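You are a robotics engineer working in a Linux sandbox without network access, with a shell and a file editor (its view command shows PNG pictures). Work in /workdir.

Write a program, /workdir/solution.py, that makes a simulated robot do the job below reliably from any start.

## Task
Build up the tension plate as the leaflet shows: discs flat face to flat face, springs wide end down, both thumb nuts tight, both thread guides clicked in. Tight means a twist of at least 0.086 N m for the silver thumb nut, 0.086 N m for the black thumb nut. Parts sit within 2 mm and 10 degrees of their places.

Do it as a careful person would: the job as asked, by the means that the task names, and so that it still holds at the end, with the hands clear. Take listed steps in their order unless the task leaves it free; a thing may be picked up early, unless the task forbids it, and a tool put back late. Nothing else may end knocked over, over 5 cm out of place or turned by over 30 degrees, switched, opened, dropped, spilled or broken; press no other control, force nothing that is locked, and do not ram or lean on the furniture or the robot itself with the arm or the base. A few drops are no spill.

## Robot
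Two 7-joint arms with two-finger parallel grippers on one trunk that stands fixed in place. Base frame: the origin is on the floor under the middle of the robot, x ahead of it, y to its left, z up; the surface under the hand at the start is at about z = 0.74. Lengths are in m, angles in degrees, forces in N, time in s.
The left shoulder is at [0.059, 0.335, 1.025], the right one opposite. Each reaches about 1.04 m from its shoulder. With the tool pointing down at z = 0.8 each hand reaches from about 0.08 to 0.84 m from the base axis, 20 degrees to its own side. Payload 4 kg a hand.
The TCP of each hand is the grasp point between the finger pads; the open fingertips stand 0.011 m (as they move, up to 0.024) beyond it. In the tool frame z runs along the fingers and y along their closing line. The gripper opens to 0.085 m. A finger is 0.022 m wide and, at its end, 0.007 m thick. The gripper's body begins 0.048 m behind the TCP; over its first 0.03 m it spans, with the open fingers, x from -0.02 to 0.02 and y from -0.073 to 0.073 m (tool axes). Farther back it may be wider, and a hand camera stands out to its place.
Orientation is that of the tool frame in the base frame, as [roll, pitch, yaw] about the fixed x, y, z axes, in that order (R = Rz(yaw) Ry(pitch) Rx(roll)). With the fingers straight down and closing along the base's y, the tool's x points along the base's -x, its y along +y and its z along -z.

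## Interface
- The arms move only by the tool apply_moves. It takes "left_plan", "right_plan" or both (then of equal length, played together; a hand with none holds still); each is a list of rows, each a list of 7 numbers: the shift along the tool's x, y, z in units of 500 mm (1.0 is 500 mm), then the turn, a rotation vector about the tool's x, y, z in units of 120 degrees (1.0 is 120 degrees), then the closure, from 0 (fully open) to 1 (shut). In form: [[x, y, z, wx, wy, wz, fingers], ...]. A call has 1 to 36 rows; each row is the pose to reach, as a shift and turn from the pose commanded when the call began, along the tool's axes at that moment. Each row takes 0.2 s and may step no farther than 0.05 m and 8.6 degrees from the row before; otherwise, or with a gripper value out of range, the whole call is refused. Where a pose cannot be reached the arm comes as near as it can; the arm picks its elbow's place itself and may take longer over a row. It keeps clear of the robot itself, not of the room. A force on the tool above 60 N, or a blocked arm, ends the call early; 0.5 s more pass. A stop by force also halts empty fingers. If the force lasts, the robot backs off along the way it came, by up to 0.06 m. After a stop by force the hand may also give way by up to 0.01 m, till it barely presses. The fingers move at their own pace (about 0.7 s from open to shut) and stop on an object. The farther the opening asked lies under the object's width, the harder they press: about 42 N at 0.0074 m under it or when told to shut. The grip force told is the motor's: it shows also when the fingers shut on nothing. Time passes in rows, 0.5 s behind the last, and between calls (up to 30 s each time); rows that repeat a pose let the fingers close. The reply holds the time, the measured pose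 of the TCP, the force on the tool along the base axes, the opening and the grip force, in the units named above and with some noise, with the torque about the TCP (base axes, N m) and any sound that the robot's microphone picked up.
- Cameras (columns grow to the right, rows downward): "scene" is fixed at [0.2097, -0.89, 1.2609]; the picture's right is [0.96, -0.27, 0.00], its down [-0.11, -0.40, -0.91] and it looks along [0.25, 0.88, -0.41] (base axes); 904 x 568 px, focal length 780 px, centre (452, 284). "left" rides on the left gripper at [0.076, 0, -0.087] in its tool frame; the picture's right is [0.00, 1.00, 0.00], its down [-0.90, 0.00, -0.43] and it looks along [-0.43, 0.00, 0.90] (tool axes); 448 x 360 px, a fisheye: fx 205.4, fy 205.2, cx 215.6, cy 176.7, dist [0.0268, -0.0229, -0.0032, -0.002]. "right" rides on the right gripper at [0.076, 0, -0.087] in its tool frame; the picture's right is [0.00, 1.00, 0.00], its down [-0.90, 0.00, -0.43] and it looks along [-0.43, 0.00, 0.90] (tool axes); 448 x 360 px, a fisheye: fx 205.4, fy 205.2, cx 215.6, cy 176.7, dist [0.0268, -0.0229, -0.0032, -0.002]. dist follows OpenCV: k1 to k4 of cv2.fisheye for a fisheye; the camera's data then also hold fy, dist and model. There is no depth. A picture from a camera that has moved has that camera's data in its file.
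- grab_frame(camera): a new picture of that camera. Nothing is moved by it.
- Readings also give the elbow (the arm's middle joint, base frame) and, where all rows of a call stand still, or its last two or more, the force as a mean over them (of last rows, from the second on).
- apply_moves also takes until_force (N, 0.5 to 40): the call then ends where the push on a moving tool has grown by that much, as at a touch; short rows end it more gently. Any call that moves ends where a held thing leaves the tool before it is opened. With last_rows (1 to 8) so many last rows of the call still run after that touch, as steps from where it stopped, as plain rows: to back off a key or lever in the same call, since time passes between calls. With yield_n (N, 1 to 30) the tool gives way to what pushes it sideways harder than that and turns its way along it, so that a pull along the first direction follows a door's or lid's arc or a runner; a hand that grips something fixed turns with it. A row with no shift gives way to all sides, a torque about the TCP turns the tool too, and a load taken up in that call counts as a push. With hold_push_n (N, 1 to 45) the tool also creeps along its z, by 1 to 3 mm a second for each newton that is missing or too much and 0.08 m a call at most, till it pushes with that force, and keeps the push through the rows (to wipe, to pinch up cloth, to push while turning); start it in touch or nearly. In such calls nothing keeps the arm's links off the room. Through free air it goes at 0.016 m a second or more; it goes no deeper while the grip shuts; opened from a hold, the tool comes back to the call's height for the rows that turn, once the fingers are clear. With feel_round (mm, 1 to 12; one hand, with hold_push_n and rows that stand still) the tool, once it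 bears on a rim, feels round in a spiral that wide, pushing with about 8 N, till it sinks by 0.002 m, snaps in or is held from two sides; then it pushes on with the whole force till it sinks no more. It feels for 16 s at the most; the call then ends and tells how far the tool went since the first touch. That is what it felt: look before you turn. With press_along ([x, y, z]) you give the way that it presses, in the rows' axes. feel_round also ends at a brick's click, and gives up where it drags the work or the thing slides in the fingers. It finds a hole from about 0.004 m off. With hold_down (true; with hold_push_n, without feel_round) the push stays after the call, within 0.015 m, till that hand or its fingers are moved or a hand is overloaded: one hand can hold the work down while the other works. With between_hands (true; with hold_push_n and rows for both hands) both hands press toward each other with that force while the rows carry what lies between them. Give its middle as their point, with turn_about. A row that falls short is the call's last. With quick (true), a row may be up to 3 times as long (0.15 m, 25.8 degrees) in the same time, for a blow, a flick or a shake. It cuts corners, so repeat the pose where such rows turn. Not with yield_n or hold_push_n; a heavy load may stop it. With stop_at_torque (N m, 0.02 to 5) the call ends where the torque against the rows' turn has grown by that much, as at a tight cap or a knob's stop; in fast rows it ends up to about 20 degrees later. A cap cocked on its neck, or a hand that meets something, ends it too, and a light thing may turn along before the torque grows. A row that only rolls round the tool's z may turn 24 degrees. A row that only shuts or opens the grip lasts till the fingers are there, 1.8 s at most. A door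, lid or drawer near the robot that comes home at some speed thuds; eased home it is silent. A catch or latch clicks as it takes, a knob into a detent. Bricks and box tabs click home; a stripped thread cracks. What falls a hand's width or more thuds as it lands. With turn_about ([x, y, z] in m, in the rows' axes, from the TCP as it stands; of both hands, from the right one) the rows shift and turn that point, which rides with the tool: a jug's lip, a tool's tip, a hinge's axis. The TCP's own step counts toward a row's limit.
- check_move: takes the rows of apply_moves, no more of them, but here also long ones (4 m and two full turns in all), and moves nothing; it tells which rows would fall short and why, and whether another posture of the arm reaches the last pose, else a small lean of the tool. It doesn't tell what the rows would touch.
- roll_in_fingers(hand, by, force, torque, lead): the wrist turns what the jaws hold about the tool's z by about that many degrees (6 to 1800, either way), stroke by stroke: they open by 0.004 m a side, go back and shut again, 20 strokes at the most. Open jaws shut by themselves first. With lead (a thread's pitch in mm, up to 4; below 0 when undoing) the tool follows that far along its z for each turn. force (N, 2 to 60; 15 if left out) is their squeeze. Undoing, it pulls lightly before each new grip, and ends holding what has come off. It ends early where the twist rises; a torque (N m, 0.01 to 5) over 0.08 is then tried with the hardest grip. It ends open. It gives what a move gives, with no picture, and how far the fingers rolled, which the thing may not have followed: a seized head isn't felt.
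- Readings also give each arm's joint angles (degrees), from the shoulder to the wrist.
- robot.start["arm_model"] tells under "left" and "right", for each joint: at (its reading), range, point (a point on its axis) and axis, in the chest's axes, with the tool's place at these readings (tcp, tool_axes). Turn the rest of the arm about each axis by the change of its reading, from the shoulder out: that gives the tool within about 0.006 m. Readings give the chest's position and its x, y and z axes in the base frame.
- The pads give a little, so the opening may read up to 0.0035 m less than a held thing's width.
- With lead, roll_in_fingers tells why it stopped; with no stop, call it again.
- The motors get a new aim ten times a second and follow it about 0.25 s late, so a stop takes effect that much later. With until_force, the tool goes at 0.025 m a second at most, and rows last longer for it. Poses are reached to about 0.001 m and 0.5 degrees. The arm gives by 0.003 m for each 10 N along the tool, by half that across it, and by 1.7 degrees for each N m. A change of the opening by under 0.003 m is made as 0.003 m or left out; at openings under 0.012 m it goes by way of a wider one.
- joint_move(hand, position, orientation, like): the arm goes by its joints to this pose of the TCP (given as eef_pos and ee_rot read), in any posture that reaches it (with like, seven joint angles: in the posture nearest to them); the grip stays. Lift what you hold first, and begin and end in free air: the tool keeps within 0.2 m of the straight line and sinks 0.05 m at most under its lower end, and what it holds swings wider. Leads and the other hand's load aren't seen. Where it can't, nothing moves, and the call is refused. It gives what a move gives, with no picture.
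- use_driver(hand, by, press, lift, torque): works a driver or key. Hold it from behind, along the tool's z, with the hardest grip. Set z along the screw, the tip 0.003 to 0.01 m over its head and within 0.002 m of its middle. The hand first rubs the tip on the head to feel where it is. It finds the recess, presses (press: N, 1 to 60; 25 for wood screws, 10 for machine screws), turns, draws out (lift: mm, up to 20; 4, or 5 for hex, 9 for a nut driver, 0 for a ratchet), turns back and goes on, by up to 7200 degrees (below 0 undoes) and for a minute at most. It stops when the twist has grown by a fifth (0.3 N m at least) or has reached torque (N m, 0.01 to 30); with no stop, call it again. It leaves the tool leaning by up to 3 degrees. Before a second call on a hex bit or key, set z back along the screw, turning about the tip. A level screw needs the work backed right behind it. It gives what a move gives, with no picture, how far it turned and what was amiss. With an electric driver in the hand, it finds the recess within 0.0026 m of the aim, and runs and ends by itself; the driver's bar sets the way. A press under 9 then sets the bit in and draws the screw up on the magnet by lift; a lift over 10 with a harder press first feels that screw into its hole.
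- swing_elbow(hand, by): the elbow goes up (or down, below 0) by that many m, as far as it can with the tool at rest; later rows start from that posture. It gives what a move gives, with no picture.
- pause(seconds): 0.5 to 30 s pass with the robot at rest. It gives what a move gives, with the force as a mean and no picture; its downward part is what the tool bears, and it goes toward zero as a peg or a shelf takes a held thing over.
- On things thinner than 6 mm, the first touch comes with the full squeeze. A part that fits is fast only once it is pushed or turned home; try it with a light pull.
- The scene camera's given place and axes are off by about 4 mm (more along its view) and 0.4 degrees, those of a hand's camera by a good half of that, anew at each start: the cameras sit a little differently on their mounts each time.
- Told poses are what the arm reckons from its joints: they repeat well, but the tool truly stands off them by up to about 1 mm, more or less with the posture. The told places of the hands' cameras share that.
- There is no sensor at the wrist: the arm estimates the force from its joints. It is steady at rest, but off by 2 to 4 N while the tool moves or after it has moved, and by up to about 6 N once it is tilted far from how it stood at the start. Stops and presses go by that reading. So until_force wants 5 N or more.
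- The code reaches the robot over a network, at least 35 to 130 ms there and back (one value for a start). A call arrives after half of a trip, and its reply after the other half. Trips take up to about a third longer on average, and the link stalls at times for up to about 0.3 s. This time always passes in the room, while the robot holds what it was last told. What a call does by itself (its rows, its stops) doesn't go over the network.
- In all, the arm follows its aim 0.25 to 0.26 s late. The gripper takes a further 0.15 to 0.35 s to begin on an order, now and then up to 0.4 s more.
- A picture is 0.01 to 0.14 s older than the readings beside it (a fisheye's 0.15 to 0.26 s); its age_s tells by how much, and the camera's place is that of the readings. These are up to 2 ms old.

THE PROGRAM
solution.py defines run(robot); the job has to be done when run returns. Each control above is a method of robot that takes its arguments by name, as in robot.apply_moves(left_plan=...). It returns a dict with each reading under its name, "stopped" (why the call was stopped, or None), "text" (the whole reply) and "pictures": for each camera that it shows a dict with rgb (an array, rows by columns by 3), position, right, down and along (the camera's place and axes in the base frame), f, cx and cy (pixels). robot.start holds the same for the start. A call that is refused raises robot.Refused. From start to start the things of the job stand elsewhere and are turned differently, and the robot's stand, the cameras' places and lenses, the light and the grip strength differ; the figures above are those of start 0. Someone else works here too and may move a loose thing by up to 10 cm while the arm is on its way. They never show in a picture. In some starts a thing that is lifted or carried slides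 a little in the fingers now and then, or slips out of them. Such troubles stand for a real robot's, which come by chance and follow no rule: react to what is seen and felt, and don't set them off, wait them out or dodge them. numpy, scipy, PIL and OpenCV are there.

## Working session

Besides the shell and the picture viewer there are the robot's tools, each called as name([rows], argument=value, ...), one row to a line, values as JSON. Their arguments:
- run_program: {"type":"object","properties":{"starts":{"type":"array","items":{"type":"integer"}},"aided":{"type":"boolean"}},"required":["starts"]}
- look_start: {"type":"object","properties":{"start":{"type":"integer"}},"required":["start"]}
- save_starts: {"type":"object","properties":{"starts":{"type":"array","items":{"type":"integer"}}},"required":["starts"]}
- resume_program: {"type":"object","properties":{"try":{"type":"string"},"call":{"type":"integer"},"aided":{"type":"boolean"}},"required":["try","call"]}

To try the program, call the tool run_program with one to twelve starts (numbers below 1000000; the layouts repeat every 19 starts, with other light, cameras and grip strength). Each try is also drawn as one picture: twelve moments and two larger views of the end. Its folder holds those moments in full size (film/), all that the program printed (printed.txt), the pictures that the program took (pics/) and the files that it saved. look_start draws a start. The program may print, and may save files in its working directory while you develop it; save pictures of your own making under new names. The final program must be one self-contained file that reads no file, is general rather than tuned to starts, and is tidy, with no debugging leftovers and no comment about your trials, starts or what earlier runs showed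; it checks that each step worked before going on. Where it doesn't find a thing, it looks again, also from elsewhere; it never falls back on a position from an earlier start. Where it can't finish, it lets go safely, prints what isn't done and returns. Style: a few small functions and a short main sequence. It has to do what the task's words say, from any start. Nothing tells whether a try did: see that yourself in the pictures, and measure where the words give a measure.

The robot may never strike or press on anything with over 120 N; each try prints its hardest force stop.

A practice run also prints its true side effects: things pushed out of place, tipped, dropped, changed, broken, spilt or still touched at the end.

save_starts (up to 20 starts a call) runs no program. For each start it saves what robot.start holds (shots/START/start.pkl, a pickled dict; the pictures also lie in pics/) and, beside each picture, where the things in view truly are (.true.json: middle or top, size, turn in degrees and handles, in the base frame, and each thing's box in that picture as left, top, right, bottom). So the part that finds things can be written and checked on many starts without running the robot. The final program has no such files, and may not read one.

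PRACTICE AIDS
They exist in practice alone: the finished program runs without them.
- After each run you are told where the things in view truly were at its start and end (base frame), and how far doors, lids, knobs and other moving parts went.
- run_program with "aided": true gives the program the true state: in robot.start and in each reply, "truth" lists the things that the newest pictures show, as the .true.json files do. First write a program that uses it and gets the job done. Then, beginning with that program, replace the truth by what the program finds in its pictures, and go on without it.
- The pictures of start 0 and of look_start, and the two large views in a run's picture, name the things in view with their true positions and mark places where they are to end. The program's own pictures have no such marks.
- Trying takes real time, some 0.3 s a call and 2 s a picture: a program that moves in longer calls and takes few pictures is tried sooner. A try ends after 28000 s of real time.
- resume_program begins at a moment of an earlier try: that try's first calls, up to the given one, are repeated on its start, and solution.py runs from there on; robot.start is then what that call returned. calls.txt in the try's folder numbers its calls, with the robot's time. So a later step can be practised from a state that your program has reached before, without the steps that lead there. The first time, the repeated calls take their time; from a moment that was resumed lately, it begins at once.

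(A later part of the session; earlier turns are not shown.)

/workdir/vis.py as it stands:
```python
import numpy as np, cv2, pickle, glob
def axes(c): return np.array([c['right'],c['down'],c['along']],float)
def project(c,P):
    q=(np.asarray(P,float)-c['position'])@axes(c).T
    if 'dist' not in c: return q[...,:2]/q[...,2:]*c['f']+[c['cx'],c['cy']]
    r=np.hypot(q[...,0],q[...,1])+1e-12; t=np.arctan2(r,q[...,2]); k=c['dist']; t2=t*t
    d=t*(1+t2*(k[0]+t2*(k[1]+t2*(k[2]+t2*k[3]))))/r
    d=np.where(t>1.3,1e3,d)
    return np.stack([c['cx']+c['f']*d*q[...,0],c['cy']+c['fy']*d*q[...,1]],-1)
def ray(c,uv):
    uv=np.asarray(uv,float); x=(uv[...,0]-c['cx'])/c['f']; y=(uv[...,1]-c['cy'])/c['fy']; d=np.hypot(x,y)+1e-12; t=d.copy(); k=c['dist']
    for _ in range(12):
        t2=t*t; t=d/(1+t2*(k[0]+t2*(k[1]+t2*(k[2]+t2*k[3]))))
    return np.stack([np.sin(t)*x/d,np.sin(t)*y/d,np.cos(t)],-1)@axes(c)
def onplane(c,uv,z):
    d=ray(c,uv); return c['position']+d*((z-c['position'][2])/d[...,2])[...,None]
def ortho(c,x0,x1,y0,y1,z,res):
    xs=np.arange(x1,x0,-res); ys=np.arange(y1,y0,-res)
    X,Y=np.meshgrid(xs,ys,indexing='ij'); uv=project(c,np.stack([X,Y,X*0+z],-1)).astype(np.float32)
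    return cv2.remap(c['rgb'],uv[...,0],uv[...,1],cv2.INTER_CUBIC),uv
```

run_program(starts=[0,5,17,18], aided=true)

```text
start 0: the program ran to its end; ended at 13 s after 18 calls; force stops 0; side effects: none; picture: runs/004_start0/film.png
truly, at the start (base frame, m): white felt washer middle [0.369, 0.244, 0.762], turned 93.0 degrees; small tension disc middle [0.372, 0.188, 0.759], turned 93.0 degrees; small tension disc middle [0.375, 0.132, 0.762], turned 93.0 degrees; small spring seat middle [0.378, 0.076, 0.762], turned 93.0 degrees; small beehive spring middle [0.5, 0.238, 0.747], turned -151.0 degrees; blue spacer barrel middle [0.647, -0.376, 0.745], turned -175.0 degrees; red felt washer middle [0.369, -0.13, 0.762], turned 115.0 degrees; large tension disc middle [0.393, -0.181, 0.759], turned 115.0 degrees; large tension disc middle [0.416, -0.232, 0.762], turned 115.0 degrees; large spring seat middle [0.44, -0.282, 0.762], turned 115.0 degrees; large beehive spring middle [0.619, -0.293, 0.749], turned -65.0 degrees; silver thumb nut middle [0.562, 0.316, 0.748], turned -129.0 degrees; thread guide middle [0.611, 0.309, 0.747], turned -135.0 degrees; black thumb nut middle [0.565, -0.181, 0.748], turned 149.0 degrees; thread guide middle [0.567, -0.094, 0.755], turned -104.0 degrees; peg board middle [0.404, 0.162, 0.752], turned -87.0 degrees
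truly, at the end (base frame, m): white felt washer middle [0.369, 0.244, 0.762], turned 93.0 degrees; small tension disc middle [0.372, 0.188, 0.759], turned 93.0 degrees; small tension disc middle [0.375, 0.132, 0.762], turned 93.0 degrees; small spring seat middle [0.378, 0.076, 0.762], turned 93.0 degrees; small beehive spring middle [0.5, 0.238, 0.747], turned -151.0 degrees; blue spacer barrel middle [0.647, -0.376, 0.745], turned -175.0 degrees; red felt washer middle [0.369, -0.13, 0.762], turned 115.0 degrees; large tension disc middle [0.393, -0.181, 0.759], turned 115.0 degrees; large tension disc middle [0.416, -0.232, 0.762], turned 115.0 degrees; large spring seat middle [0.44, -0.282, 0.762], turned 115.0 degrees; large beehive spring middle [0.619, -0.293, 0.749], turned -65.0 degrees; silver thumb nut middle [0.562, 0.316, 0.748], turned -129.0 degrees; thread guide middle [0.611, 0.309, 0.747], turned -135.0 degrees; black thumb nut middle [0.565, -0.181, 0.748], turned 149.0 degrees; thread guide middle [0.567, -0.094, 0.755], turned -104.0 degrees; leaflet middle [0.684, -0.05, 0.887], turned -90.0 degrees
go left [0.4  0.38 0.9 ] err [-0.6 -0.2 -0.1] [ 0.  -0.1  0.2] None [-43.4, 22.7, -45.4, 116.9, 21.5, 48.7, 150.6]
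go right [ 0.4  -0.08  0.9 ] err [-0.1  0.5  0.1] [0.  0.1 0.1] None [16.9, 27.8, -27.4, 103.1, 15.5, 52.9, 114.1]
go left [0.4  0.18 0.9 ] err [-0.3  0.2 -0.4] [-0.1  0.2 -0.2] None [-9.4, 26.3, -44.8, 111.9, 23.3, 51.3, 117.9]
go right [ 0.4  -0.28  0.9 ] err [0.  0.  0.4] [0.  0.1 0.1] None [-12.6, 18.5, -26.0, 117.0, 10.9, 46.8, 145.3]
go left [0.4  0.02 0.9 ] err [ 0.  -0.1  0.4] [ 0.  -0.1  0. ] None [16.0, 35.7, -41.2, 95.5, 26.7, 59.0, 99.1]
go right [ 0.4  -0.44  0.9 ] err [-1.3 -0.9 -0.2] [ 0.  -0.3 -0.2] None [-38.9, 19.9, -26.1, 115.3, 11.7, 46.9, 170.9]
go left [0.52 0.02 0.96] err [ 0.   0.6 -0.2] [-0.1 -0.1 -0. ] None [14.1, 42.9, -40.3, 68.9, 26.8, 77.2, 112.7]
go right [ 0.52 -0.44  0.96] err [ 0.5  0.7 -0.6] [ 0.1  0.2 -0.2] None [-32.4, 29.9, -29.5, 87.3, 15.3, 67.0, 164.9]
go left [0.52 0.18 0.96] err [-0.3  0.   0.6] [-0.1 -0.1 -0. ] None [-7.9, 34.4, -43.1, 85.1, 24.2, 70.0, 126.6]
go right [ 0.52 -0.28  0.96] err [-0.6  0.7  0.2] [-0.1  0.2  0.3] None [-14.3, 28.9, -31.4, 89.4, 16.0, 66.5, 144.9]
go left [0.52 0.38 0.96] err [ 0.1 -1.  -0.1] [-0.1  0.3 -0.1] None [-33.9, 32.3, -44.1, 89.0, 23.4, 68.6, 150.7]
go right [ 0.52 -0.08  0.96] err [ 0.1 -0.4 -0.7] [-0.1 -0.3 -0.3] None [11.1, 36.5, -31.1, 76.8, 19.1, 71.6, 121.6]

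start 5: the program ran to its end; ended at 12 s after 18 calls; force stops 0; side effects: none; picture: runs/004_start5/film.png
truly, at the start (base frame, m): white felt washer middle [0.354, 0.446, 0.762], turned 92.0 degrees; small tension disc middle [0.355, 0.39, 0.759], turned 92.0 degrees; small tension disc middle [0.357, 0.334, 0.762], turned 92.0 degrees; small spring seat middle [0.358, 0.278, 0.762], turned 92.0 degrees; small beehive spring middle [0.249, 0.424, 0.747], turned -113.0 degrees; blue spacer barrel middle [0.388, 0.071, 0.753], turned -24.0 degrees; red felt washer middle [0.355, -0.032, 0.762], turned 62.0 degrees; large tension disc middle [0.329, -0.082, 0.759], turned 62.0 degrees; large tension disc middle [0.302, -0.131, 0.762], turned 62.0 degrees; large spring seat middle [0.276, -0.18, 0.762], turned 62.0 degrees; large beehive spring middle [0.337, 0.077, 0.749], turned 131.0 degrees; silver thumb nut middle [0.288, 0.375, 0.748], turned -167.0 degrees; thread guide middle [0.33, 0.208, 0.747], turned 116.0 degrees; black thumb nut middle [0.41, -0.138, 0.752], turned -95.0 degrees; thread guide middle [0.444, -0.299, 0.747], turned -46.0 degrees; leaflet middle [0.557, 0.11, 0.887], turned -91.0 degrees
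truly, at the end (base frame, m): white felt washer middle [0.354, 0.446, 0.762], turned 92.0 degrees; small tension disc middle [0.355, 0.39, 0.759], turned 92.0 degrees; small tension disc middle [0.357, 0.334, 0.762], turned 92.0 degrees; small spring seat middle [0.358, 0.278, 0.762], turned 92.0 degrees; small beehive spring middle [0.249, 0.424, 0.747], turned -113.0 degrees; blue spacer barrel middle [0.388, 0.071, 0.753], turned -24.0 degrees; red felt washer middle [0.355, -0.032, 0.762], turned 62.0 degrees; large tension disc middle [0.329, -0.082, 0.759], turned 62.0 degrees; large tension disc middle [0.302, -0.131, 0.762], turned 62.0 degrees; large spring seat middle [0.276, -0.18, 0.762], turned 62.0 degrees; large beehive spring middle [0.337, 0.077, 0.749], turned 131.0 degrees; silver thumb nut middle [0.288, 0.375, 0.748], turned -167.0 degrees; thread guide middle [0.33, 0.208, 0.747], turned 116.0 degrees; black thumb nut middle [0.41, -0.138, 0.752], turned -95.0 degrees; thread guide middle [0.444, -0.299, 0.747], turned -46.0 degrees; leaflet middle [0.557, 0.11, 0.887], turned -91.0 degrees
go left [0.4  0.38 0.9 ] err [-0.1 -0.3 -0.1] [-0.1 -0.   0.1] None [27.5, 19.8, 46.4, 119.1, -19.2, 48.6, -165.0]
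go right [ 0.4  -0.08  0.9 ] err [-0.1 -0.1 -0.9] [ 0.  -0.   0.1] None [33.5, 25.1, -3.7, 103.8, 2.0, 51.1, 127.1]
go left [0.4  0.18 0.9 ] err [-0.5 -0.1 -0.1] [ 0.1 -0.1  0.1] None [75.4, 38.8, 79.5, 114.9, -43.0, 64.3, -171.9]
go right [ 0.4  -0.28  0.9 ] err [0.  0.2 0.6] [ 0.  -0.   0.2] None [8.1, 16.3, -0.1, 117.8, 0.0, 45.9, 157.0]
go left [0.4  0.02 0.9 ] err [-0.2  0.9 -0.4] [-0.   0.1  0. ] None [84.0, 76.9, 111.4, 98.2, -73.1, 108.7, -175.4]
go right [ 0.4  -0.44  0.9 ] err [-0.8  0.1  0.1] [-0.   0.  -0.3] None [-31.1, 18.8, -16.4, 115.2, 7.2, 46.9, 175.3]
go left [0.52 0.02 0.96] err [-79.2   1.2 -40. ] [ 0.  -0.1 -0.2] None [76.2, 80.3, 117.9, 90.2, -78.9, 117.4, -175.6]
go right [ 0.52 -0.44  0.96] err [-40.6   0.3 -20.8] [-0.   0.2 -0.3] None [-31.8, 25.4, -24.3, 97.4, 11.8, 59.9, 168.3]
go left [0.52 0.18 0.96] err [ 0.5  0.4 -0.1] [-0.1 -0.1 -0.2] None [59.4, 64.4, 104.1, 87.8, -64.3, 103.6, -160.1]
go right [ 0.52 -0.28  0.96] err [-0.4  0.3  0.6] [ 0.1 -0.   0.1] None [-11.3, 27.7, -26.2, 89.7, 12.9, 65.6, 147.5]
go left [0.52 0.38 0.96] err [ 0.1 -0.4 -0.1] [-0.1 -0.1 -0.2] None [38.1, 59.9, 100.7, 92.2, -59.3, 98.1, -135.6]
go right [ 0.52 -0.08  0.96] err [-0.7 -0.9  0.2] [ 0.1 -0.   0.1] None [13.4, 35.5, -26.3, 76.8, 15.7, 71.2, 124.6]

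start 17: the program ran to its end; ended at 12 s after 18 calls; force stops 0; side effects: none; picture: runs/004_start17/film.png
truly, at the start (base frame, m): white felt washer middle [0.448, 0.373, 0.762], turned 97.0 degrees; small tension disc middle [0.455, 0.318, 0.759], turned 97.0 degrees; small tension disc middle [0.461, 0.262, 0.762], turned 97.0 degrees; small spring seat middle [0.468, 0.207, 0.762], turned 97.0 degrees; small beehive spring middle [0.624, 0.245, 0.747], turned -161.0 degrees; blue spacer barrel middle [0.531, -0.218, 0.745], turned 4.0 degrees; red felt washer middle [0.363, -0.093, 0.762], turned 94.0 degrees; large tension disc middle [0.367, -0.149, 0.759], turned 94.0 degrees; large tension disc middle [0.371, -0.205, 0.762], turned 94.0 degrees; large spring seat middle [0.375, -0.26, 0.762], turned 94.0 degrees; large beehive spring middle [0.578, 0.131, 0.749], turned 123.0 degrees; silver thumb nut middle [0.472, 0.072, 0.75], turned 88.0 degrees; thread guide middle [0.502, 0.144, 0.747], turned 52.0 degrees; black thumb nut middle [0.532, -0.296, 0.748], turned -71.0 degrees; thread guide middle [0.543, -0.138, 0.747], turned 60.0 degrees; leaflet middle [0.684, 0.0, 0.887], turned -90.0 degrees
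truly, at the end (base frame, m): white felt washer middle [0.448, 0.373, 0.762], turned 97.0 degrees; small tension disc middle [0.455, 0.318, 0.759], turned 97.0 degrees; small tension disc middle [0.461, 0.262, 0.762], turned 97.0 degrees; small spring seat middle [0.468, 0.207, 0.762], turned 97.0 degrees; small beehive spring middle [0.624, 0.245, 0.747], turned -161.0 degrees; blue spacer barrel middle [0.531, -0.218, 0.745], turned 4.0 degrees; red felt washer middle [0.363, -0.093, 0.762], turned 94.0 degrees; large tension disc middle [0.367, -0.149, 0.759], turned 94.0 degrees; large tension disc middle [0.371, -0.205, 0.762], turned 94.0 degrees; large spring seat middle [0.375, -0.26, 0.762], turned 94.0 degrees; large beehive spring middle [0.578, 0.131, 0.749], turned 123.0 degrees; silver thumb nut middle [0.472, 0.072, 0.75], turned 88.0 degrees; thread guide middle [0.502, 0.144, 0.747], turned 52.0 degrees; black thumb nut middle [0.532, -0.296, 0.748], turned -71.0 degrees; thread guide middle [0.543, -0.138, 0.747], turned 60.0 degrees; leaflet middle [0.684, 0.0, 0.887], turned -90.0 degrees
go left [0.4  0.38 0.9 ] err [-0.8  0.2  0.1] [ 0.1 -0.2 -0.1] None [-27.5, 18.0, -23.6, 117.5, 9.9, 46.2, 163.2]
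go right [ 0.4  -0.08  0.9 ] err [-0.4 -0.3  0.3] [-0.1  0.  -0.2] None [13.2, 29.0, -33.1, 103.1, 19.3, 53.7, 110.3]
go left [0.4  0.18 0.9 ] err [ 0.9 -0.1  0.5] [ 0.   0.3 -0. ] None [2.3, 22.3, -27.8, 111.8, 13.4, 49.2, 127.8]
go right [ 0.4  -0.28  0.9 ] err [ 1.2 -0.2 -0.2] [-0.  -0.1  0.4] None [-19.4, 20.3, -35.1, 116.9, 15.8, 47.3, 140.5]
go left [0.4  0.02 0.9 ] err [ 0.5 -0.1  0.1] [-0.1 -0.1 -0. ] None [25.0, 31.8, -26.0, 95.9, 16.3, 55.9, 108.2]
go right [ 0.4  -0.44  0.9 ] err [-0.8  0.2 -1.2] [ 0.3  0.1 -0.1] None [-42.2, 21.1, -30.8, 114.8, 14.0, 47.9, 168.6]
go left [0.52 0.02 0.96] err [0.3 0.5 0. ] [-0.1 -0.1 -0. ] None [20.6, 39.6, -25.7, 69.2, 16.7, 74.5, 119.5]
go right [ 0.52 -0.44  0.96] err [ 0.  -0.1  0.1] [-0.1 -0.2 -0.1] None [-32.9, 29.7, -30.3, 87.7, 16.0, 66.7, 164.5]
go left [0.52 0.18 0.96] err [-1.   0.   0.1] [ 0.   0.3 -0. ] None [0.7, 30.8, -27.5, 85.2, 14.7, 67.9, 134.5]
go right [ 0.52 -0.28  0.96] err [-0.2  0.6 -0.1] [-0.1 -0.2 -0.1] None [-14.7, 28.9, -32.1, 89.7, 16.5, 66.1, 144.0]
go left [0.52 0.38 0.96] err [-0.6 -0.1  0.3] [ 0.1 -0.2 -0.1] None [-23.0, 27.4, -25.1, 90.0, 12.6, 65.2, 160.1]
go right [ 0.52 -0.08  0.96] err [-0.3 -0.4  0.1] [-0.1  0.2 -0.1] None [10.7, 36.9, -31.8, 76.2, 19.3, 72.6, 121.8]

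start 18: the program ran to its end; ended at 12 s after 18 calls; force stops 0; side effects: none; picture: runs/004_start18/film.png
truly, at the start (base frame, m): white felt washer middle [0.374, 0.306, 0.762], turned 80.0 degrees; small tension disc middle [0.365, 0.251, 0.759], turned 80.0 degrees; small tension disc middle [0.356, 0.196, 0.762], turned 80.0 degrees; small spring seat middle [0.346, 0.141, 0.762], turned 80.0 degrees; small beehive spring middle [0.366, 0.073, 0.747], turned 36.0 degrees; blue spacer barrel middle [0.304, -0.275, 0.745], turned -161.0 degrees; red felt washer middle [0.416, -0.247, 0.762], turned 79.0 degrees; large tension disc middle [0.406, -0.302, 0.759], turned 79.0 degrees; large tension disc middle [0.395, -0.357, 0.762], turned 79.0 degrees; large spring seat middle [0.384, -0.412, 0.762], turned 79.0 degrees; large beehive spring middle [0.308, -0.002, 0.749], turned -85.0 degrees; silver thumb nut middle [0.244, 0.049, 0.748], turned 65.0 degrees; thread guide middle [0.597, 0.217, 0.747], turned -131.0 degrees; black thumb nut middle [0.483, -0.01, 0.752], turned -100.0 degrees; thread guide middle [0.347, -0.081, 0.747], turned -27.0 degrees; leaflet middle [0.584, -0.05, 0.887], turned -90.0 degrees
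truly, at the end (base frame, m): white felt washer middle [0.374, 0.306, 0.762], turned 80.0 degrees; small tension disc middle [0.365, 0.251, 0.759], turned 80.0 degrees; small tension disc middle [0.356, 0.196, 0.762], turned 80.0 degrees; small spring seat middle [0.346, 0.141, 0.762], turned 80.0 degrees; small beehive spring middle [0.366, 0.073, 0.747], turned 36.0 degrees; blue spacer barrel middle [0.304, -0.275, 0.745], turned -161.0 degrees; red felt washer middle [0.416, -0.247, 0.762], turned 79.0 degrees; large tension disc middle [0.406, -0.302, 0.759], turned 79.0 degrees; large tension disc middle [0.395, -0.357, 0.762], turned 79.0 degrees; large spring seat middle [0.384, -0.412, 0.762], turned 79.0 degrees; large beehive spring middle [0.308, -0.002, 0.749], turned -85.0 degrees; silver thumb nut middle [0.244, 0.049, 0.748], turned 65.0 degrees; thread guide middle [0.597, 0.217, 0.747], turned -131.0 degrees; black thumb nut middle [0.483, -0.01, 0.752], turned -100.0 degrees; thread guide middle [0.347, -0.081, 0.747], turned -27.0 degrees; leaflet middle [0.584, -0.05, 0.887], turned -90.0 degrees
go left [0.4  0.38 0.9 ] err [ 0.3  0.  -0.3] [ 0.2  0.1 -0.2] None [-49.4, 26.6, -55.4, 116.4, 28.3, 51.5, 143.7]
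go right [ 0.4  -0.08  0.9 ] err [-0.5 -0.6 -0.1] [ 0.1 -0.1  0.1] None [8.7, 30.7, -40.0, 103.2, 23.8, 54.6, 106.3]
go left [0.4  0.18 0.9 ] err [0.2 0.  1. ] [-0.1 -0.1  0.1] None [-13.9, 28.7, -52.2, 111.8, 28.3, 53.2, 112.4]
go right [ 0.4  -0.28  0.9 ] err [0.  0.7 0.3] [ 0.2 -0.1  0.1] None [-25.5, 22.1, -43.5, 116.9, 20.2, 48.3, 135.5]
go left [0.4  0.02 0.9 ] err [0.1 0.  0.1] [ 0.  -0.1  0.1] None [12.9, 37.7, -47.1, 95.4, 31.0, 60.7, 95.3]
go right [ 0.4  -0.44  0.9 ] err [-0.3 -0.3  0.3] [-0.2  0.3 -0.1] None [-49.7, 23.6, -42.1, 114.3, 21.0, 49.8, 161.1]
go left [0.52 0.02 0.96] err [0.5 0.6 0.2] [-0.1 -0.1  0.1] None [11.9, 44.6, -46.0, 68.7, 31.0, 78.7, 110.0]
go right [ 0.52 -0.44  0.96] err [-0.1  0.4  0. ] [ 0.2  0.  -0.2] None [-39.1, 32.4, -40.9, 87.3, 21.9, 68.6, 159.4]
go left [0.52 0.18 0.96] err [-0.1  0.  -0.4] [ 0.1  0.1 -0. ] None [-10.8, 36.6, -49.2, 84.7, 28.3, 71.8, 123.3]
go right [ 0.52 -0.28  0.96] err [-0.4 -0.5  0.1] [-0.2  0.1  0.2] None [-20.2, 31.3, -41.5, 89.3, 22.0, 67.9, 139.7]
go left [0.52 0.38 0.96] err [ 0.6 -0.2  0. ] [-0.1  0.1 -0.1] None [-38.1, 35.0, -52.2, 88.9, 28.6, 70.4, 146.3]
go right [ 0.52 -0.08  0.96] err [-0.1  0.4 -0.4] [0.1 0.1 0.1] None [6.9, 38.7, -39.5, 76.2, 24.4, 73.5, 118.2]
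```

```bash
cd /workdir; sed -i "s/        print('go',h.*/        pass/" solution.py
cat > mosaic.py <<'E'
import sys; from vis import *
def gmask():
    m=np.zeros((360,448),np.uint8); cv2.circle(m,(216,177),212,255,-1)
    cv2.fillPoly(m,[np.array([[20,360],[20,300],[55,240],[95,236],[128,198],[154,198],[156,235],[140,275],[150,285],[280,285],[290,275],[274,235],[274,198],[302,198],[335,236],[372,240],[410,300],[410,360]])],0)
    return m
def mosaic(shots,x0=.2,x1=.75,y0=-.55,y1=.55,z=.745,res=.00125):
    best=None; M=gmask()
    for c in shots:
        im,uv=ortho(c,x0,x1,y0,y1,z,res)
        xs=np.arange(x1,x0,-res); ys=np.arange(y1,y0,-res); X,Y=np.meshgrid(xs,ys,indexing='ij')
        p=c['position']; d=np.sqrt((X-p[0])**2+(Y-p[1])**2+(z-p[2])**2); s=(p[2]-z)/d**2
        s=s*(cv2.remap(M,uv[...,0],uv[...,1],cv2.INTER_NEAREST)>0)
        if best is None: best=s; out=im
        else: k=s>best; out[k]=im[k]; best=np.maximum(best,s)
    return out
if __name__=='__main__':
    ims=[]
    for n in sys.argv[2:]:
        f=sorted(glob.glob(f'runs/00[45]_start{n}/shots.pkl'))[-1]
        im=mosaic(pickle.load(open(f,'rb'))[0])[:,:,::-1].copy(); cv2.putText(im,n,(10,30),0,1,(0,0,255),2); ims.append(im)
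    if len(ims)%2: ims.append(ims[0]*0)
    cv2.imwrite(sys.argv[1],np.vstack([np.hstack(ims[i:i+2]) for i in range(0,len(ims),2)]))
E
python3 mosaic.py v/a.png 0 5 17 18
```

```text
(no output)
```

View /workdir/v/a.png

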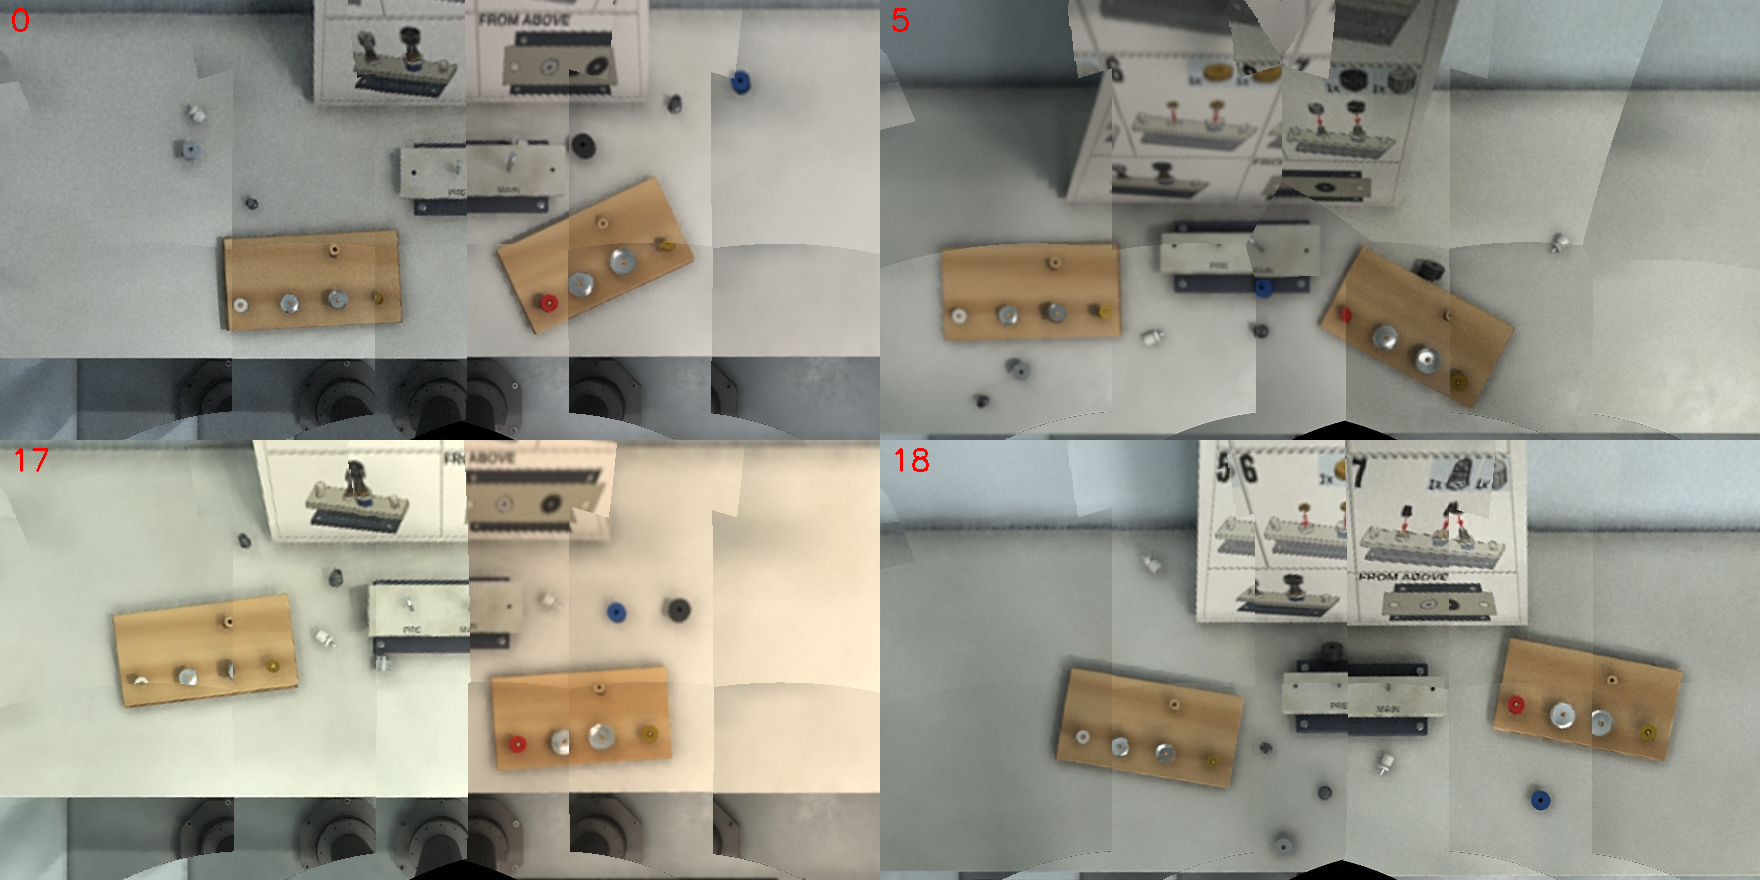

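```bash
cd /workdir; cat > cal1.py <<'E'
from vis import *
from scipy.optimize import least_squares
from scipy.spatial.transform import Rotation as Rot
S=pickle.load(open('runs/003_start6/shots.pkl','rb'))
def hole(c,P,w=.007,res=.0002):
    im,_=ortho(c,P[0]-w,P[0]+w,P[1]-w,P[1]+w,P[2],res); g=im.astype(float).mean(2)
    bg=np.median(g); d=cv2.GaussianBlur(g,(0,0),4); i,j=np.unravel_index(d.argmin(),d.shape)
    I,J=np.indices(g.shape); m=np.hypot(I-i,J-j)<.004/res
    a=np.clip(bg*.9-g,0,None)*m
    if g[i,j]>.6*bg: return None
    i,j=(a*I).sum()/a.sum(),(a*J).sum()/a.sum()
    dia=2*np.sqrt((((g<(bg+g[int(i),int(j)])/2)&m).sum())/np.pi)*res
    return project(c,[P[0]+w-i*res,P[1]+w-j*res,P[2]]),dia
def fix(c,x):
    p,R=c['tcp']; c=dict(c); c['position']=c['position']+R@x[:3]; Q=R@Rot.from_rotvec(x[3:6]).as_matrix()@R.T
    for k in('right','down','along'): c[k]=Q@c[k]
    return c
if __name__=='__main__':
    c=S['plate0']; im,_=ortho(c,.5,.66,-.14,.12,.775,.00025); cv2.imwrite('v/a.png',im[:,:,::-1])
    print(c['position'],c['tcp'])
E
python3 cal1.py
```

```text
[ 0.4844 -0.0302  0.963 ] (array([ 0.5594, -0.0303,  0.8741]), array([[-9.99993908e-01,  1.22892161e-16, -3.49065142e-03],
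       [ 1.22463934e-16,  1.00000000e+00,  1.22892161e-16],
       [ 3.49065142e-03,  1.22463934e-16, -9.99993908e-01]]))
```

View /workdir/v/a.png

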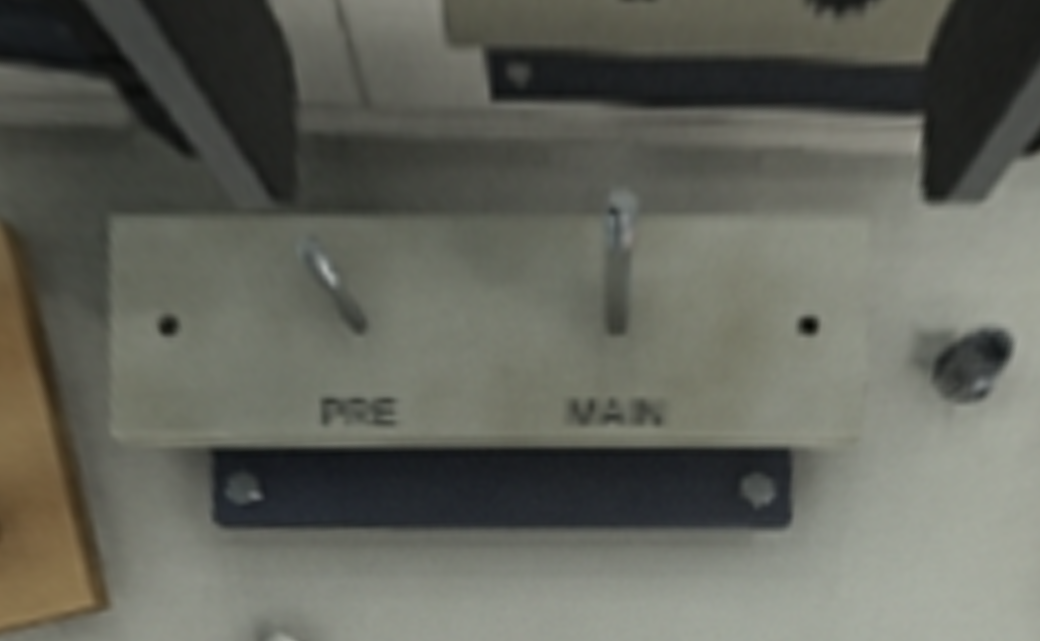

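```bash
cd /workdir; cat > cal2.py <<'E'
from cal1 import *
H=np.array([[.5787,.078,.775],[.5787,-.082,.775]])
obs=[]
for n in [f'plate{k}' for k in range(9)]+['side0','side1','side2']:
    for k in (0,1):
        o=hole(S[n],H[k])
        if o is not None and o[1]<.0065 and o[1]>.003: obs.append((n,k,o[0],o[1]))
def res(x): return np.concatenate([project(fix(S[n],x),x[6+3*k:9+3*k])-uv for n,k,uv,_ in obs]+[x[:3]/.002*.15,x[3:6]/.004*.15])
x=least_squares(res,np.r_[np.zeros(6),H.ravel()],loss='soft_l1',f_scale=.3).x
print(np.round(x[:3]*1000,2),np.round(np.degrees(x[3:6]),2),x[6:].round(5),np.linalg.norm(x[6:9]-x[9:]))
for o,r in zip(obs,res(x).reshape(-1,2)): print(o[0],o[1],o[2].round(1),round(o[3]*1000,2),r.round(2))
np.save('cal6.npy',x)
for n in ('plate0','side1','g0','g1.0'):
    c=S[n];p,R=c['tcp'];print(n,R.T@(c['position']-p),axes(c)@R)
E
python3 cal2.py
```

```text
[ 1.37  0.84 -4.27] [-0.09 -0.05 -0.19] [ 0.57971  0.08217  0.77482  0.57992 -0.08186  0.77483] 0.16402803412420666
plate0 0 [313.6 180.4] 4.37 [-0.04  0.19]
plate0 1 [165.8 180.6] 4.28 [-0.06  0.02]
plate1 0 [262.3 181. ] 4.36 [-0.01 -0.06]
plate1 1 [115.1 180.3] 4.12 [-0.09  0.08]
plate2 0 [353.6 180.5] 4.64 [-0.17  0.29]
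plate2 1 [221.1 181.1] 4.59 [0.19 0.18]
plate3 0 [229.2 247.1] 4.38 [ 0.07 -0.07]
plate3 1 [131.5 155.8] 4.07 [0.15 0.21]
plate4 0 [322.4 129.9] 4.45 [-0.04  0.09]
plate4 1 [218.7 229.8] 4.32 [0.09 0.15]
plate5 0 [204.9 243.4] 5.2 [ 0.49 -0.04]
plate5 1 [153.9 117.7] 4.82 [-0.03 -0.06]
plate6 0 [227.5  49.6] 4.54 [-0.07 -0.22]
plate6 1 [265.5 202.4] 4.25 [0.   0.09]
plate7 0 [325.5 129.8] 4.26 [-0.08  0.02]
plate7 1 [170.5 160.9] 4.25 [-0.07  0.06]
plate8 0 [305.1 243.8] 5.2 [ 1.23 -6.43]
plate8 1 [174.3 274.7] 4.34 [-0.21 -0.08]
side0 0 [354.2  51.1] 4.74 [ 0.36 -0.28]
side0 1 [174.9  64.7] 4.37 [ 0.14 -0.29]
side1 0 [425.7  84.8] 4.09 [-11.65   2.85]
side1 1 [154.2  84. ] 4.27 [ 0.01 -0.03]
side2 0 [361.2  66.4] 5.07 [-0.14 -0.13]
side2 1 [89.7 93.2] 4.74 [-0.15 -0.09]
plate0 [ 0.07530986  0.0001     -0.08863766] [[ 5.99647279e-04  1.00000000e+00  1.02093782e-04]
 [-9.00890381e-01  5.00000000e-04 -4.34047339e-01]
 [-4.34047339e-01  2.00000000e-04  9.00890381e-01]]
side1 [ 0.07509738 -0.00025106 -0.08755347] [[ 1.37804756e-03  9.99985795e-01 -1.76118000e-03]
 [-9.02758017e-01  3.82615371e-04 -4.30162476e-01]
 [-4.30115463e-01  2.23582347e-03  9.02725528e-01]]
g0 [ 0.07595516  0.00046296 -0.08795345] [[-2.87457375e-04  9.99987413e-01  7.15581732e-04]
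 [-9.02143944e-01 -6.96340818e-05 -4.31347967e-01]
 [-4.31335280e-01 -8.01633528e-04  9.02193141e-01]]
g1.0 [ 0.07595377  0.00046366 -0.08785346] [[-3.84423578e-04  1.00001750e+00  8.14029807e-04]
 [-9.02240911e-01 -3.95420243e-05 -4.31249519e-01]
 [-4.31241107e-01 -8.30329470e-04  9.02294668e-01]]
```

```bash
cd /workdir; cat > geo1.py <<'E'
from cal1 import *
x=np.load('cal6.npy')
def vplane(c,P,w,z0,z1,res=.0001,n=None):
    # vertical plane through P facing the camera (or with normal n)
    d=np.r_[P[:2]-c['position'][:2],0] if n is None else np.array(n,float); d/=np.linalg.norm(d); t=np.array([d[1],-d[0],0])
    s=np.arange(-w,w,res); z=np.arange(z1,z0,-res)
    Q=np.r_[P[:2],0]+s[None,:,None]*t+z[:,None,None]*np.array([0,0,1.])
    uv=project(c,Q).astype(np.float32); im=cv2.remap(c['rgb'],uv[...,0],uv[...,1],cv2.INTER_CUBIC)[:,:,::-1].copy()
    for zz in np.arange(np.ceil(z0*200)/200,z1,.005):
        i=int((z1-zz)/res); cv2.line(im,(0,i),(14,i),(0,0,255),1); cv2.putText(im,f'{(zz-.74)*1000:.0f}',(16,i+4),0,.4,(0,0,255))
    for ss in np.arange(-np.floor(w*200)/200,w,.005):
        j=int((ss+w)/res); cv2.line(im,(j,0),(j,14 if abs(ss)>1e-6 else 40),(0,0,255),1)
    return im
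if __name__=='__main__':
    C={n:fix(S[n],x) for n in S}
    ims=[vplane(C[n],np.array(P),.015,.765,.835) for n,P in (('side1',[.5798,-.032]),('side2',[.5798,-.032]),('guide2',[.5798,-.032]),('side1',[.5798,.032]),('side2',[.5798,.032]),('guide2',[.5798,.032]))]
    a=np.hstack(ims)
    ims=[vplane(C[n],np.array(P),.0225,.735,.775) for n,P in (('spring',[.582,-.138]),('nut',[.532,.149]),('nut',[.519,.204]),('bnut',[.417,-.288]))]
    b=np.hstack(ims)
    ims=[vplane(C[n],np.array(P),.0225,.735,.775) for n,P in (('felt',[.499,-.204]),('felt',[.499,-.26]),('discs',[.499,-.26]),('discs',[.499,-.316]))]
    cv2.imwrite('v/a.png',np.vstack([a[:,:1800],b[:,:1800],np.hstack(ims)[:,:1800]]))
E
python3 geo1.py
```

```text
(no output)
```

View /workdir/v/a.png

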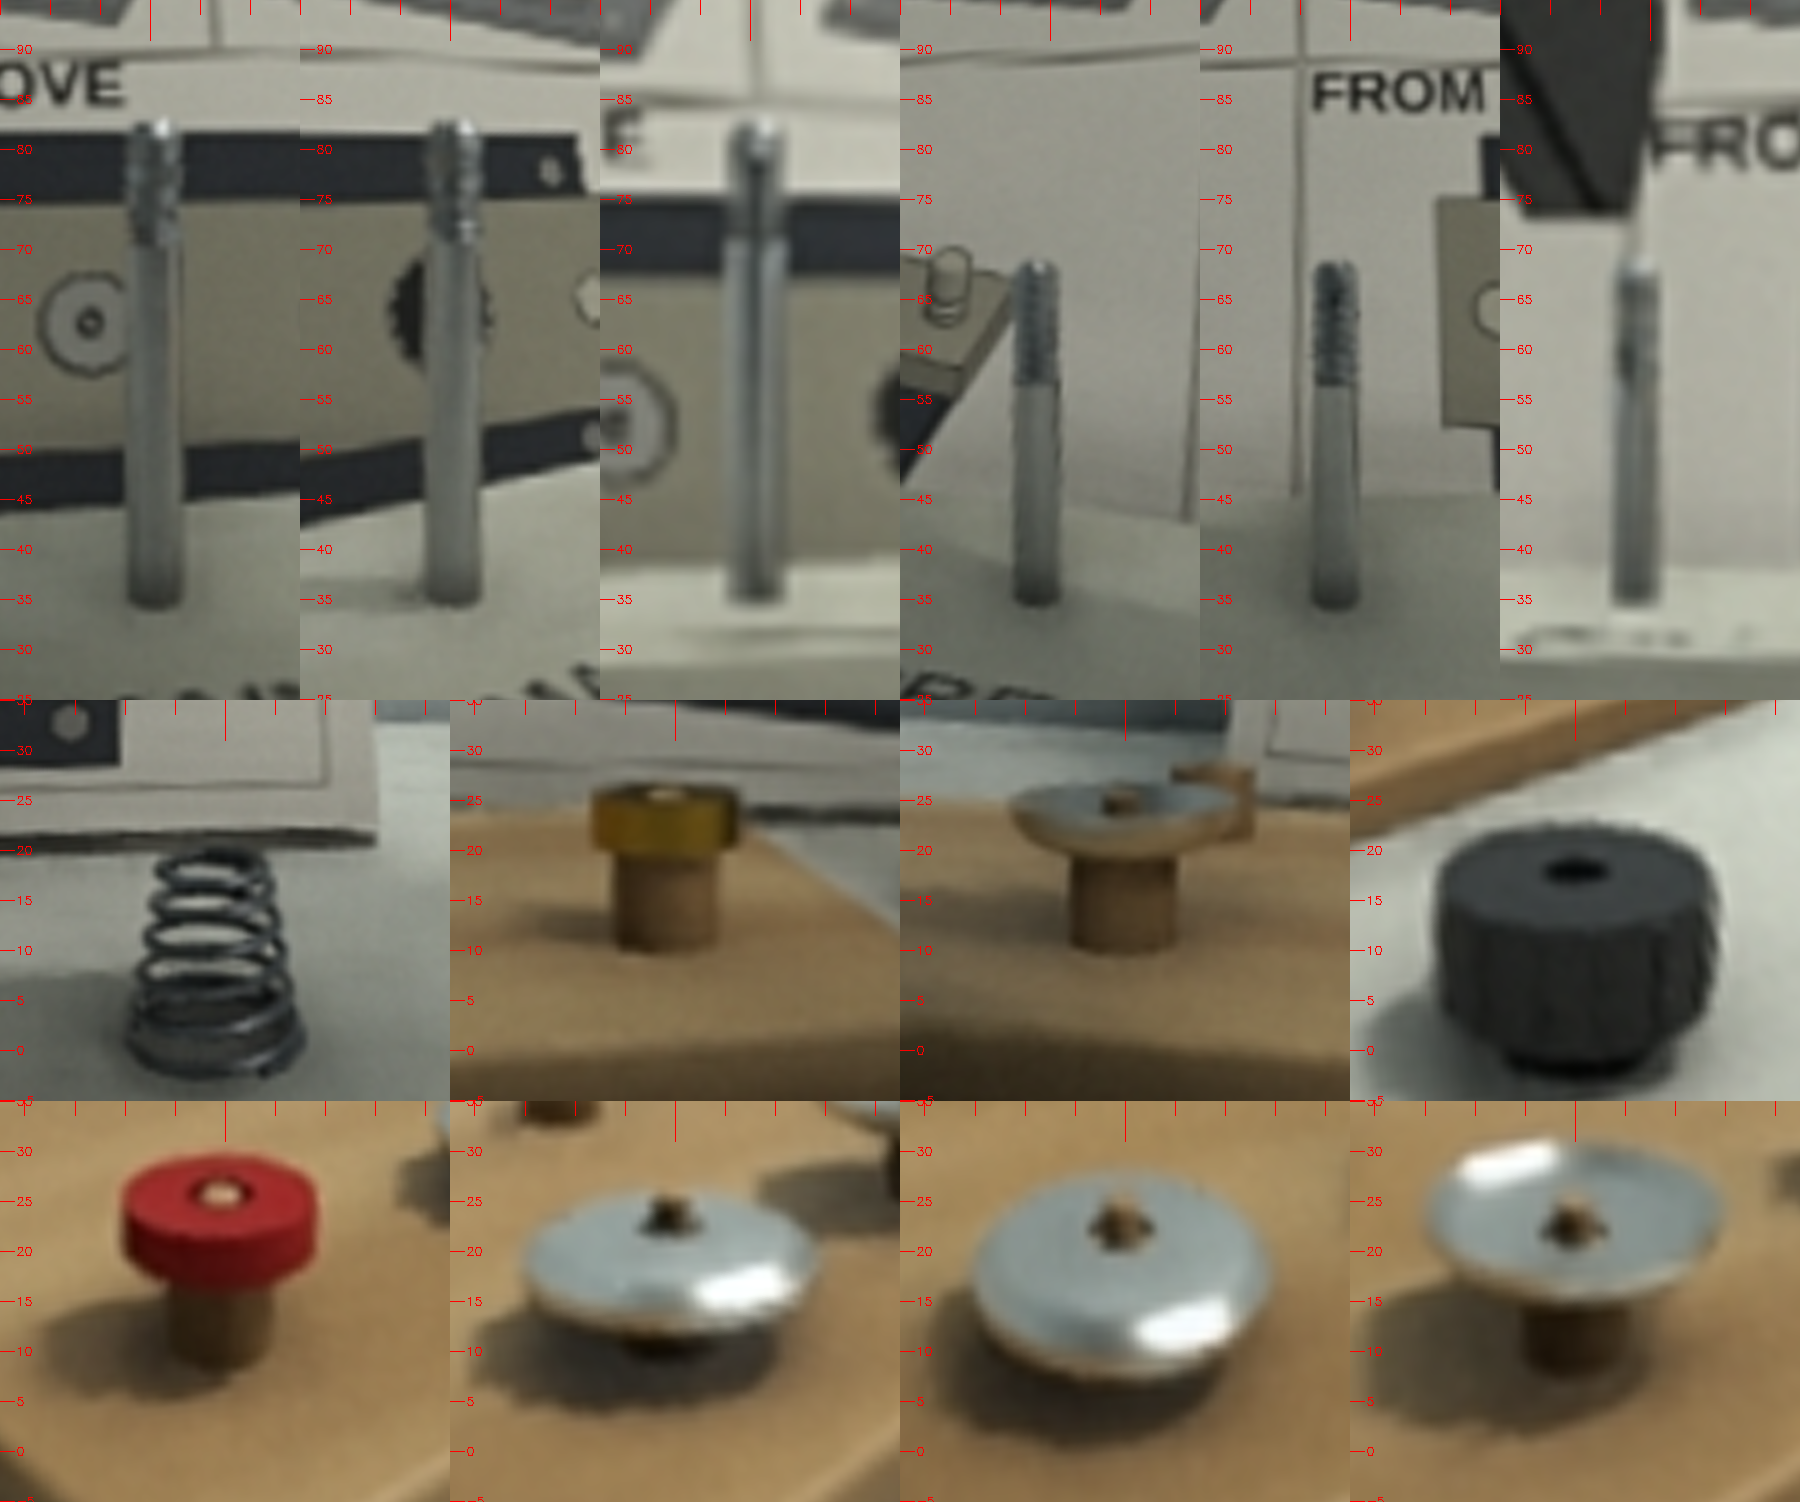

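```bash
cd /workdir; cat > geo2.py <<'E'
from cal1 import *
x=np.load('cal6.npy'); C={n:fix(S[n],x) for n in S}
def box(c,im,k,x0,x1,y0,y1,z0,z1,col):
    for z in (z0,z1):
        P=np.array([[x0,y0,z],[x1,y0,z],[x1,y1,z],[x0,y1,z],[x0,y0,z]])
        for a,b in zip(P[:-1],P[1:]): line(c,im,k,a,b,col)
    for a in P[:-1]: line(c,im,k,a,[a[0],a[1],z0],col)
def line(c,im,k,a,b,col):
    uv=(project(c,np.linspace(a,b,40))+.5)*k-.5
    for u,v in uv[::1]:
        if abs(u)<5000 and abs(v)<5000: cv2.circle(im,(int(round(u)),int(round(v))),1,col,-1)
ims=[]
X,Y,Z=.5798,.0002,.7405
for n in ('plate0','plate5','guide2','spring'):
    c=C[n]; k=3; im=cv2.resize(c['rgb'][:,:,::-1],None,fx=k,fy=k,interpolation=cv2.INTER_CUBIC)
    box(c,im,k,X-.028,X+.028,Y-.097,Y+.097,Z+.026,Z+.034,(0,0,255))
    box(c,im,k,X-.045,X+.045,Y-.085,Y+.085,Z,Z+.008,(0,255,0))
    box(c,im,k,X-.015,X+.015,Y-.06,Y+.06,Z+.008,Z+.026,(0,255,255))
    line(c,im,k,[X+.073,-.17,Z],[X+.073,.25,Z],(255,0,255))
    line(c,im,k,[X+.073,-.17,Z],[X+.073+.1,-.17,Z+.295],(255,0,255))
    ims.append(im[240:840,220:1120][::-1,::-1])
cv2.imwrite('v/a.png',np.vstack([np.hstack(ims[:2]),np.hstack(ims[2:])]))
E
python3 geo2.py
```

```text
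(no output)
```

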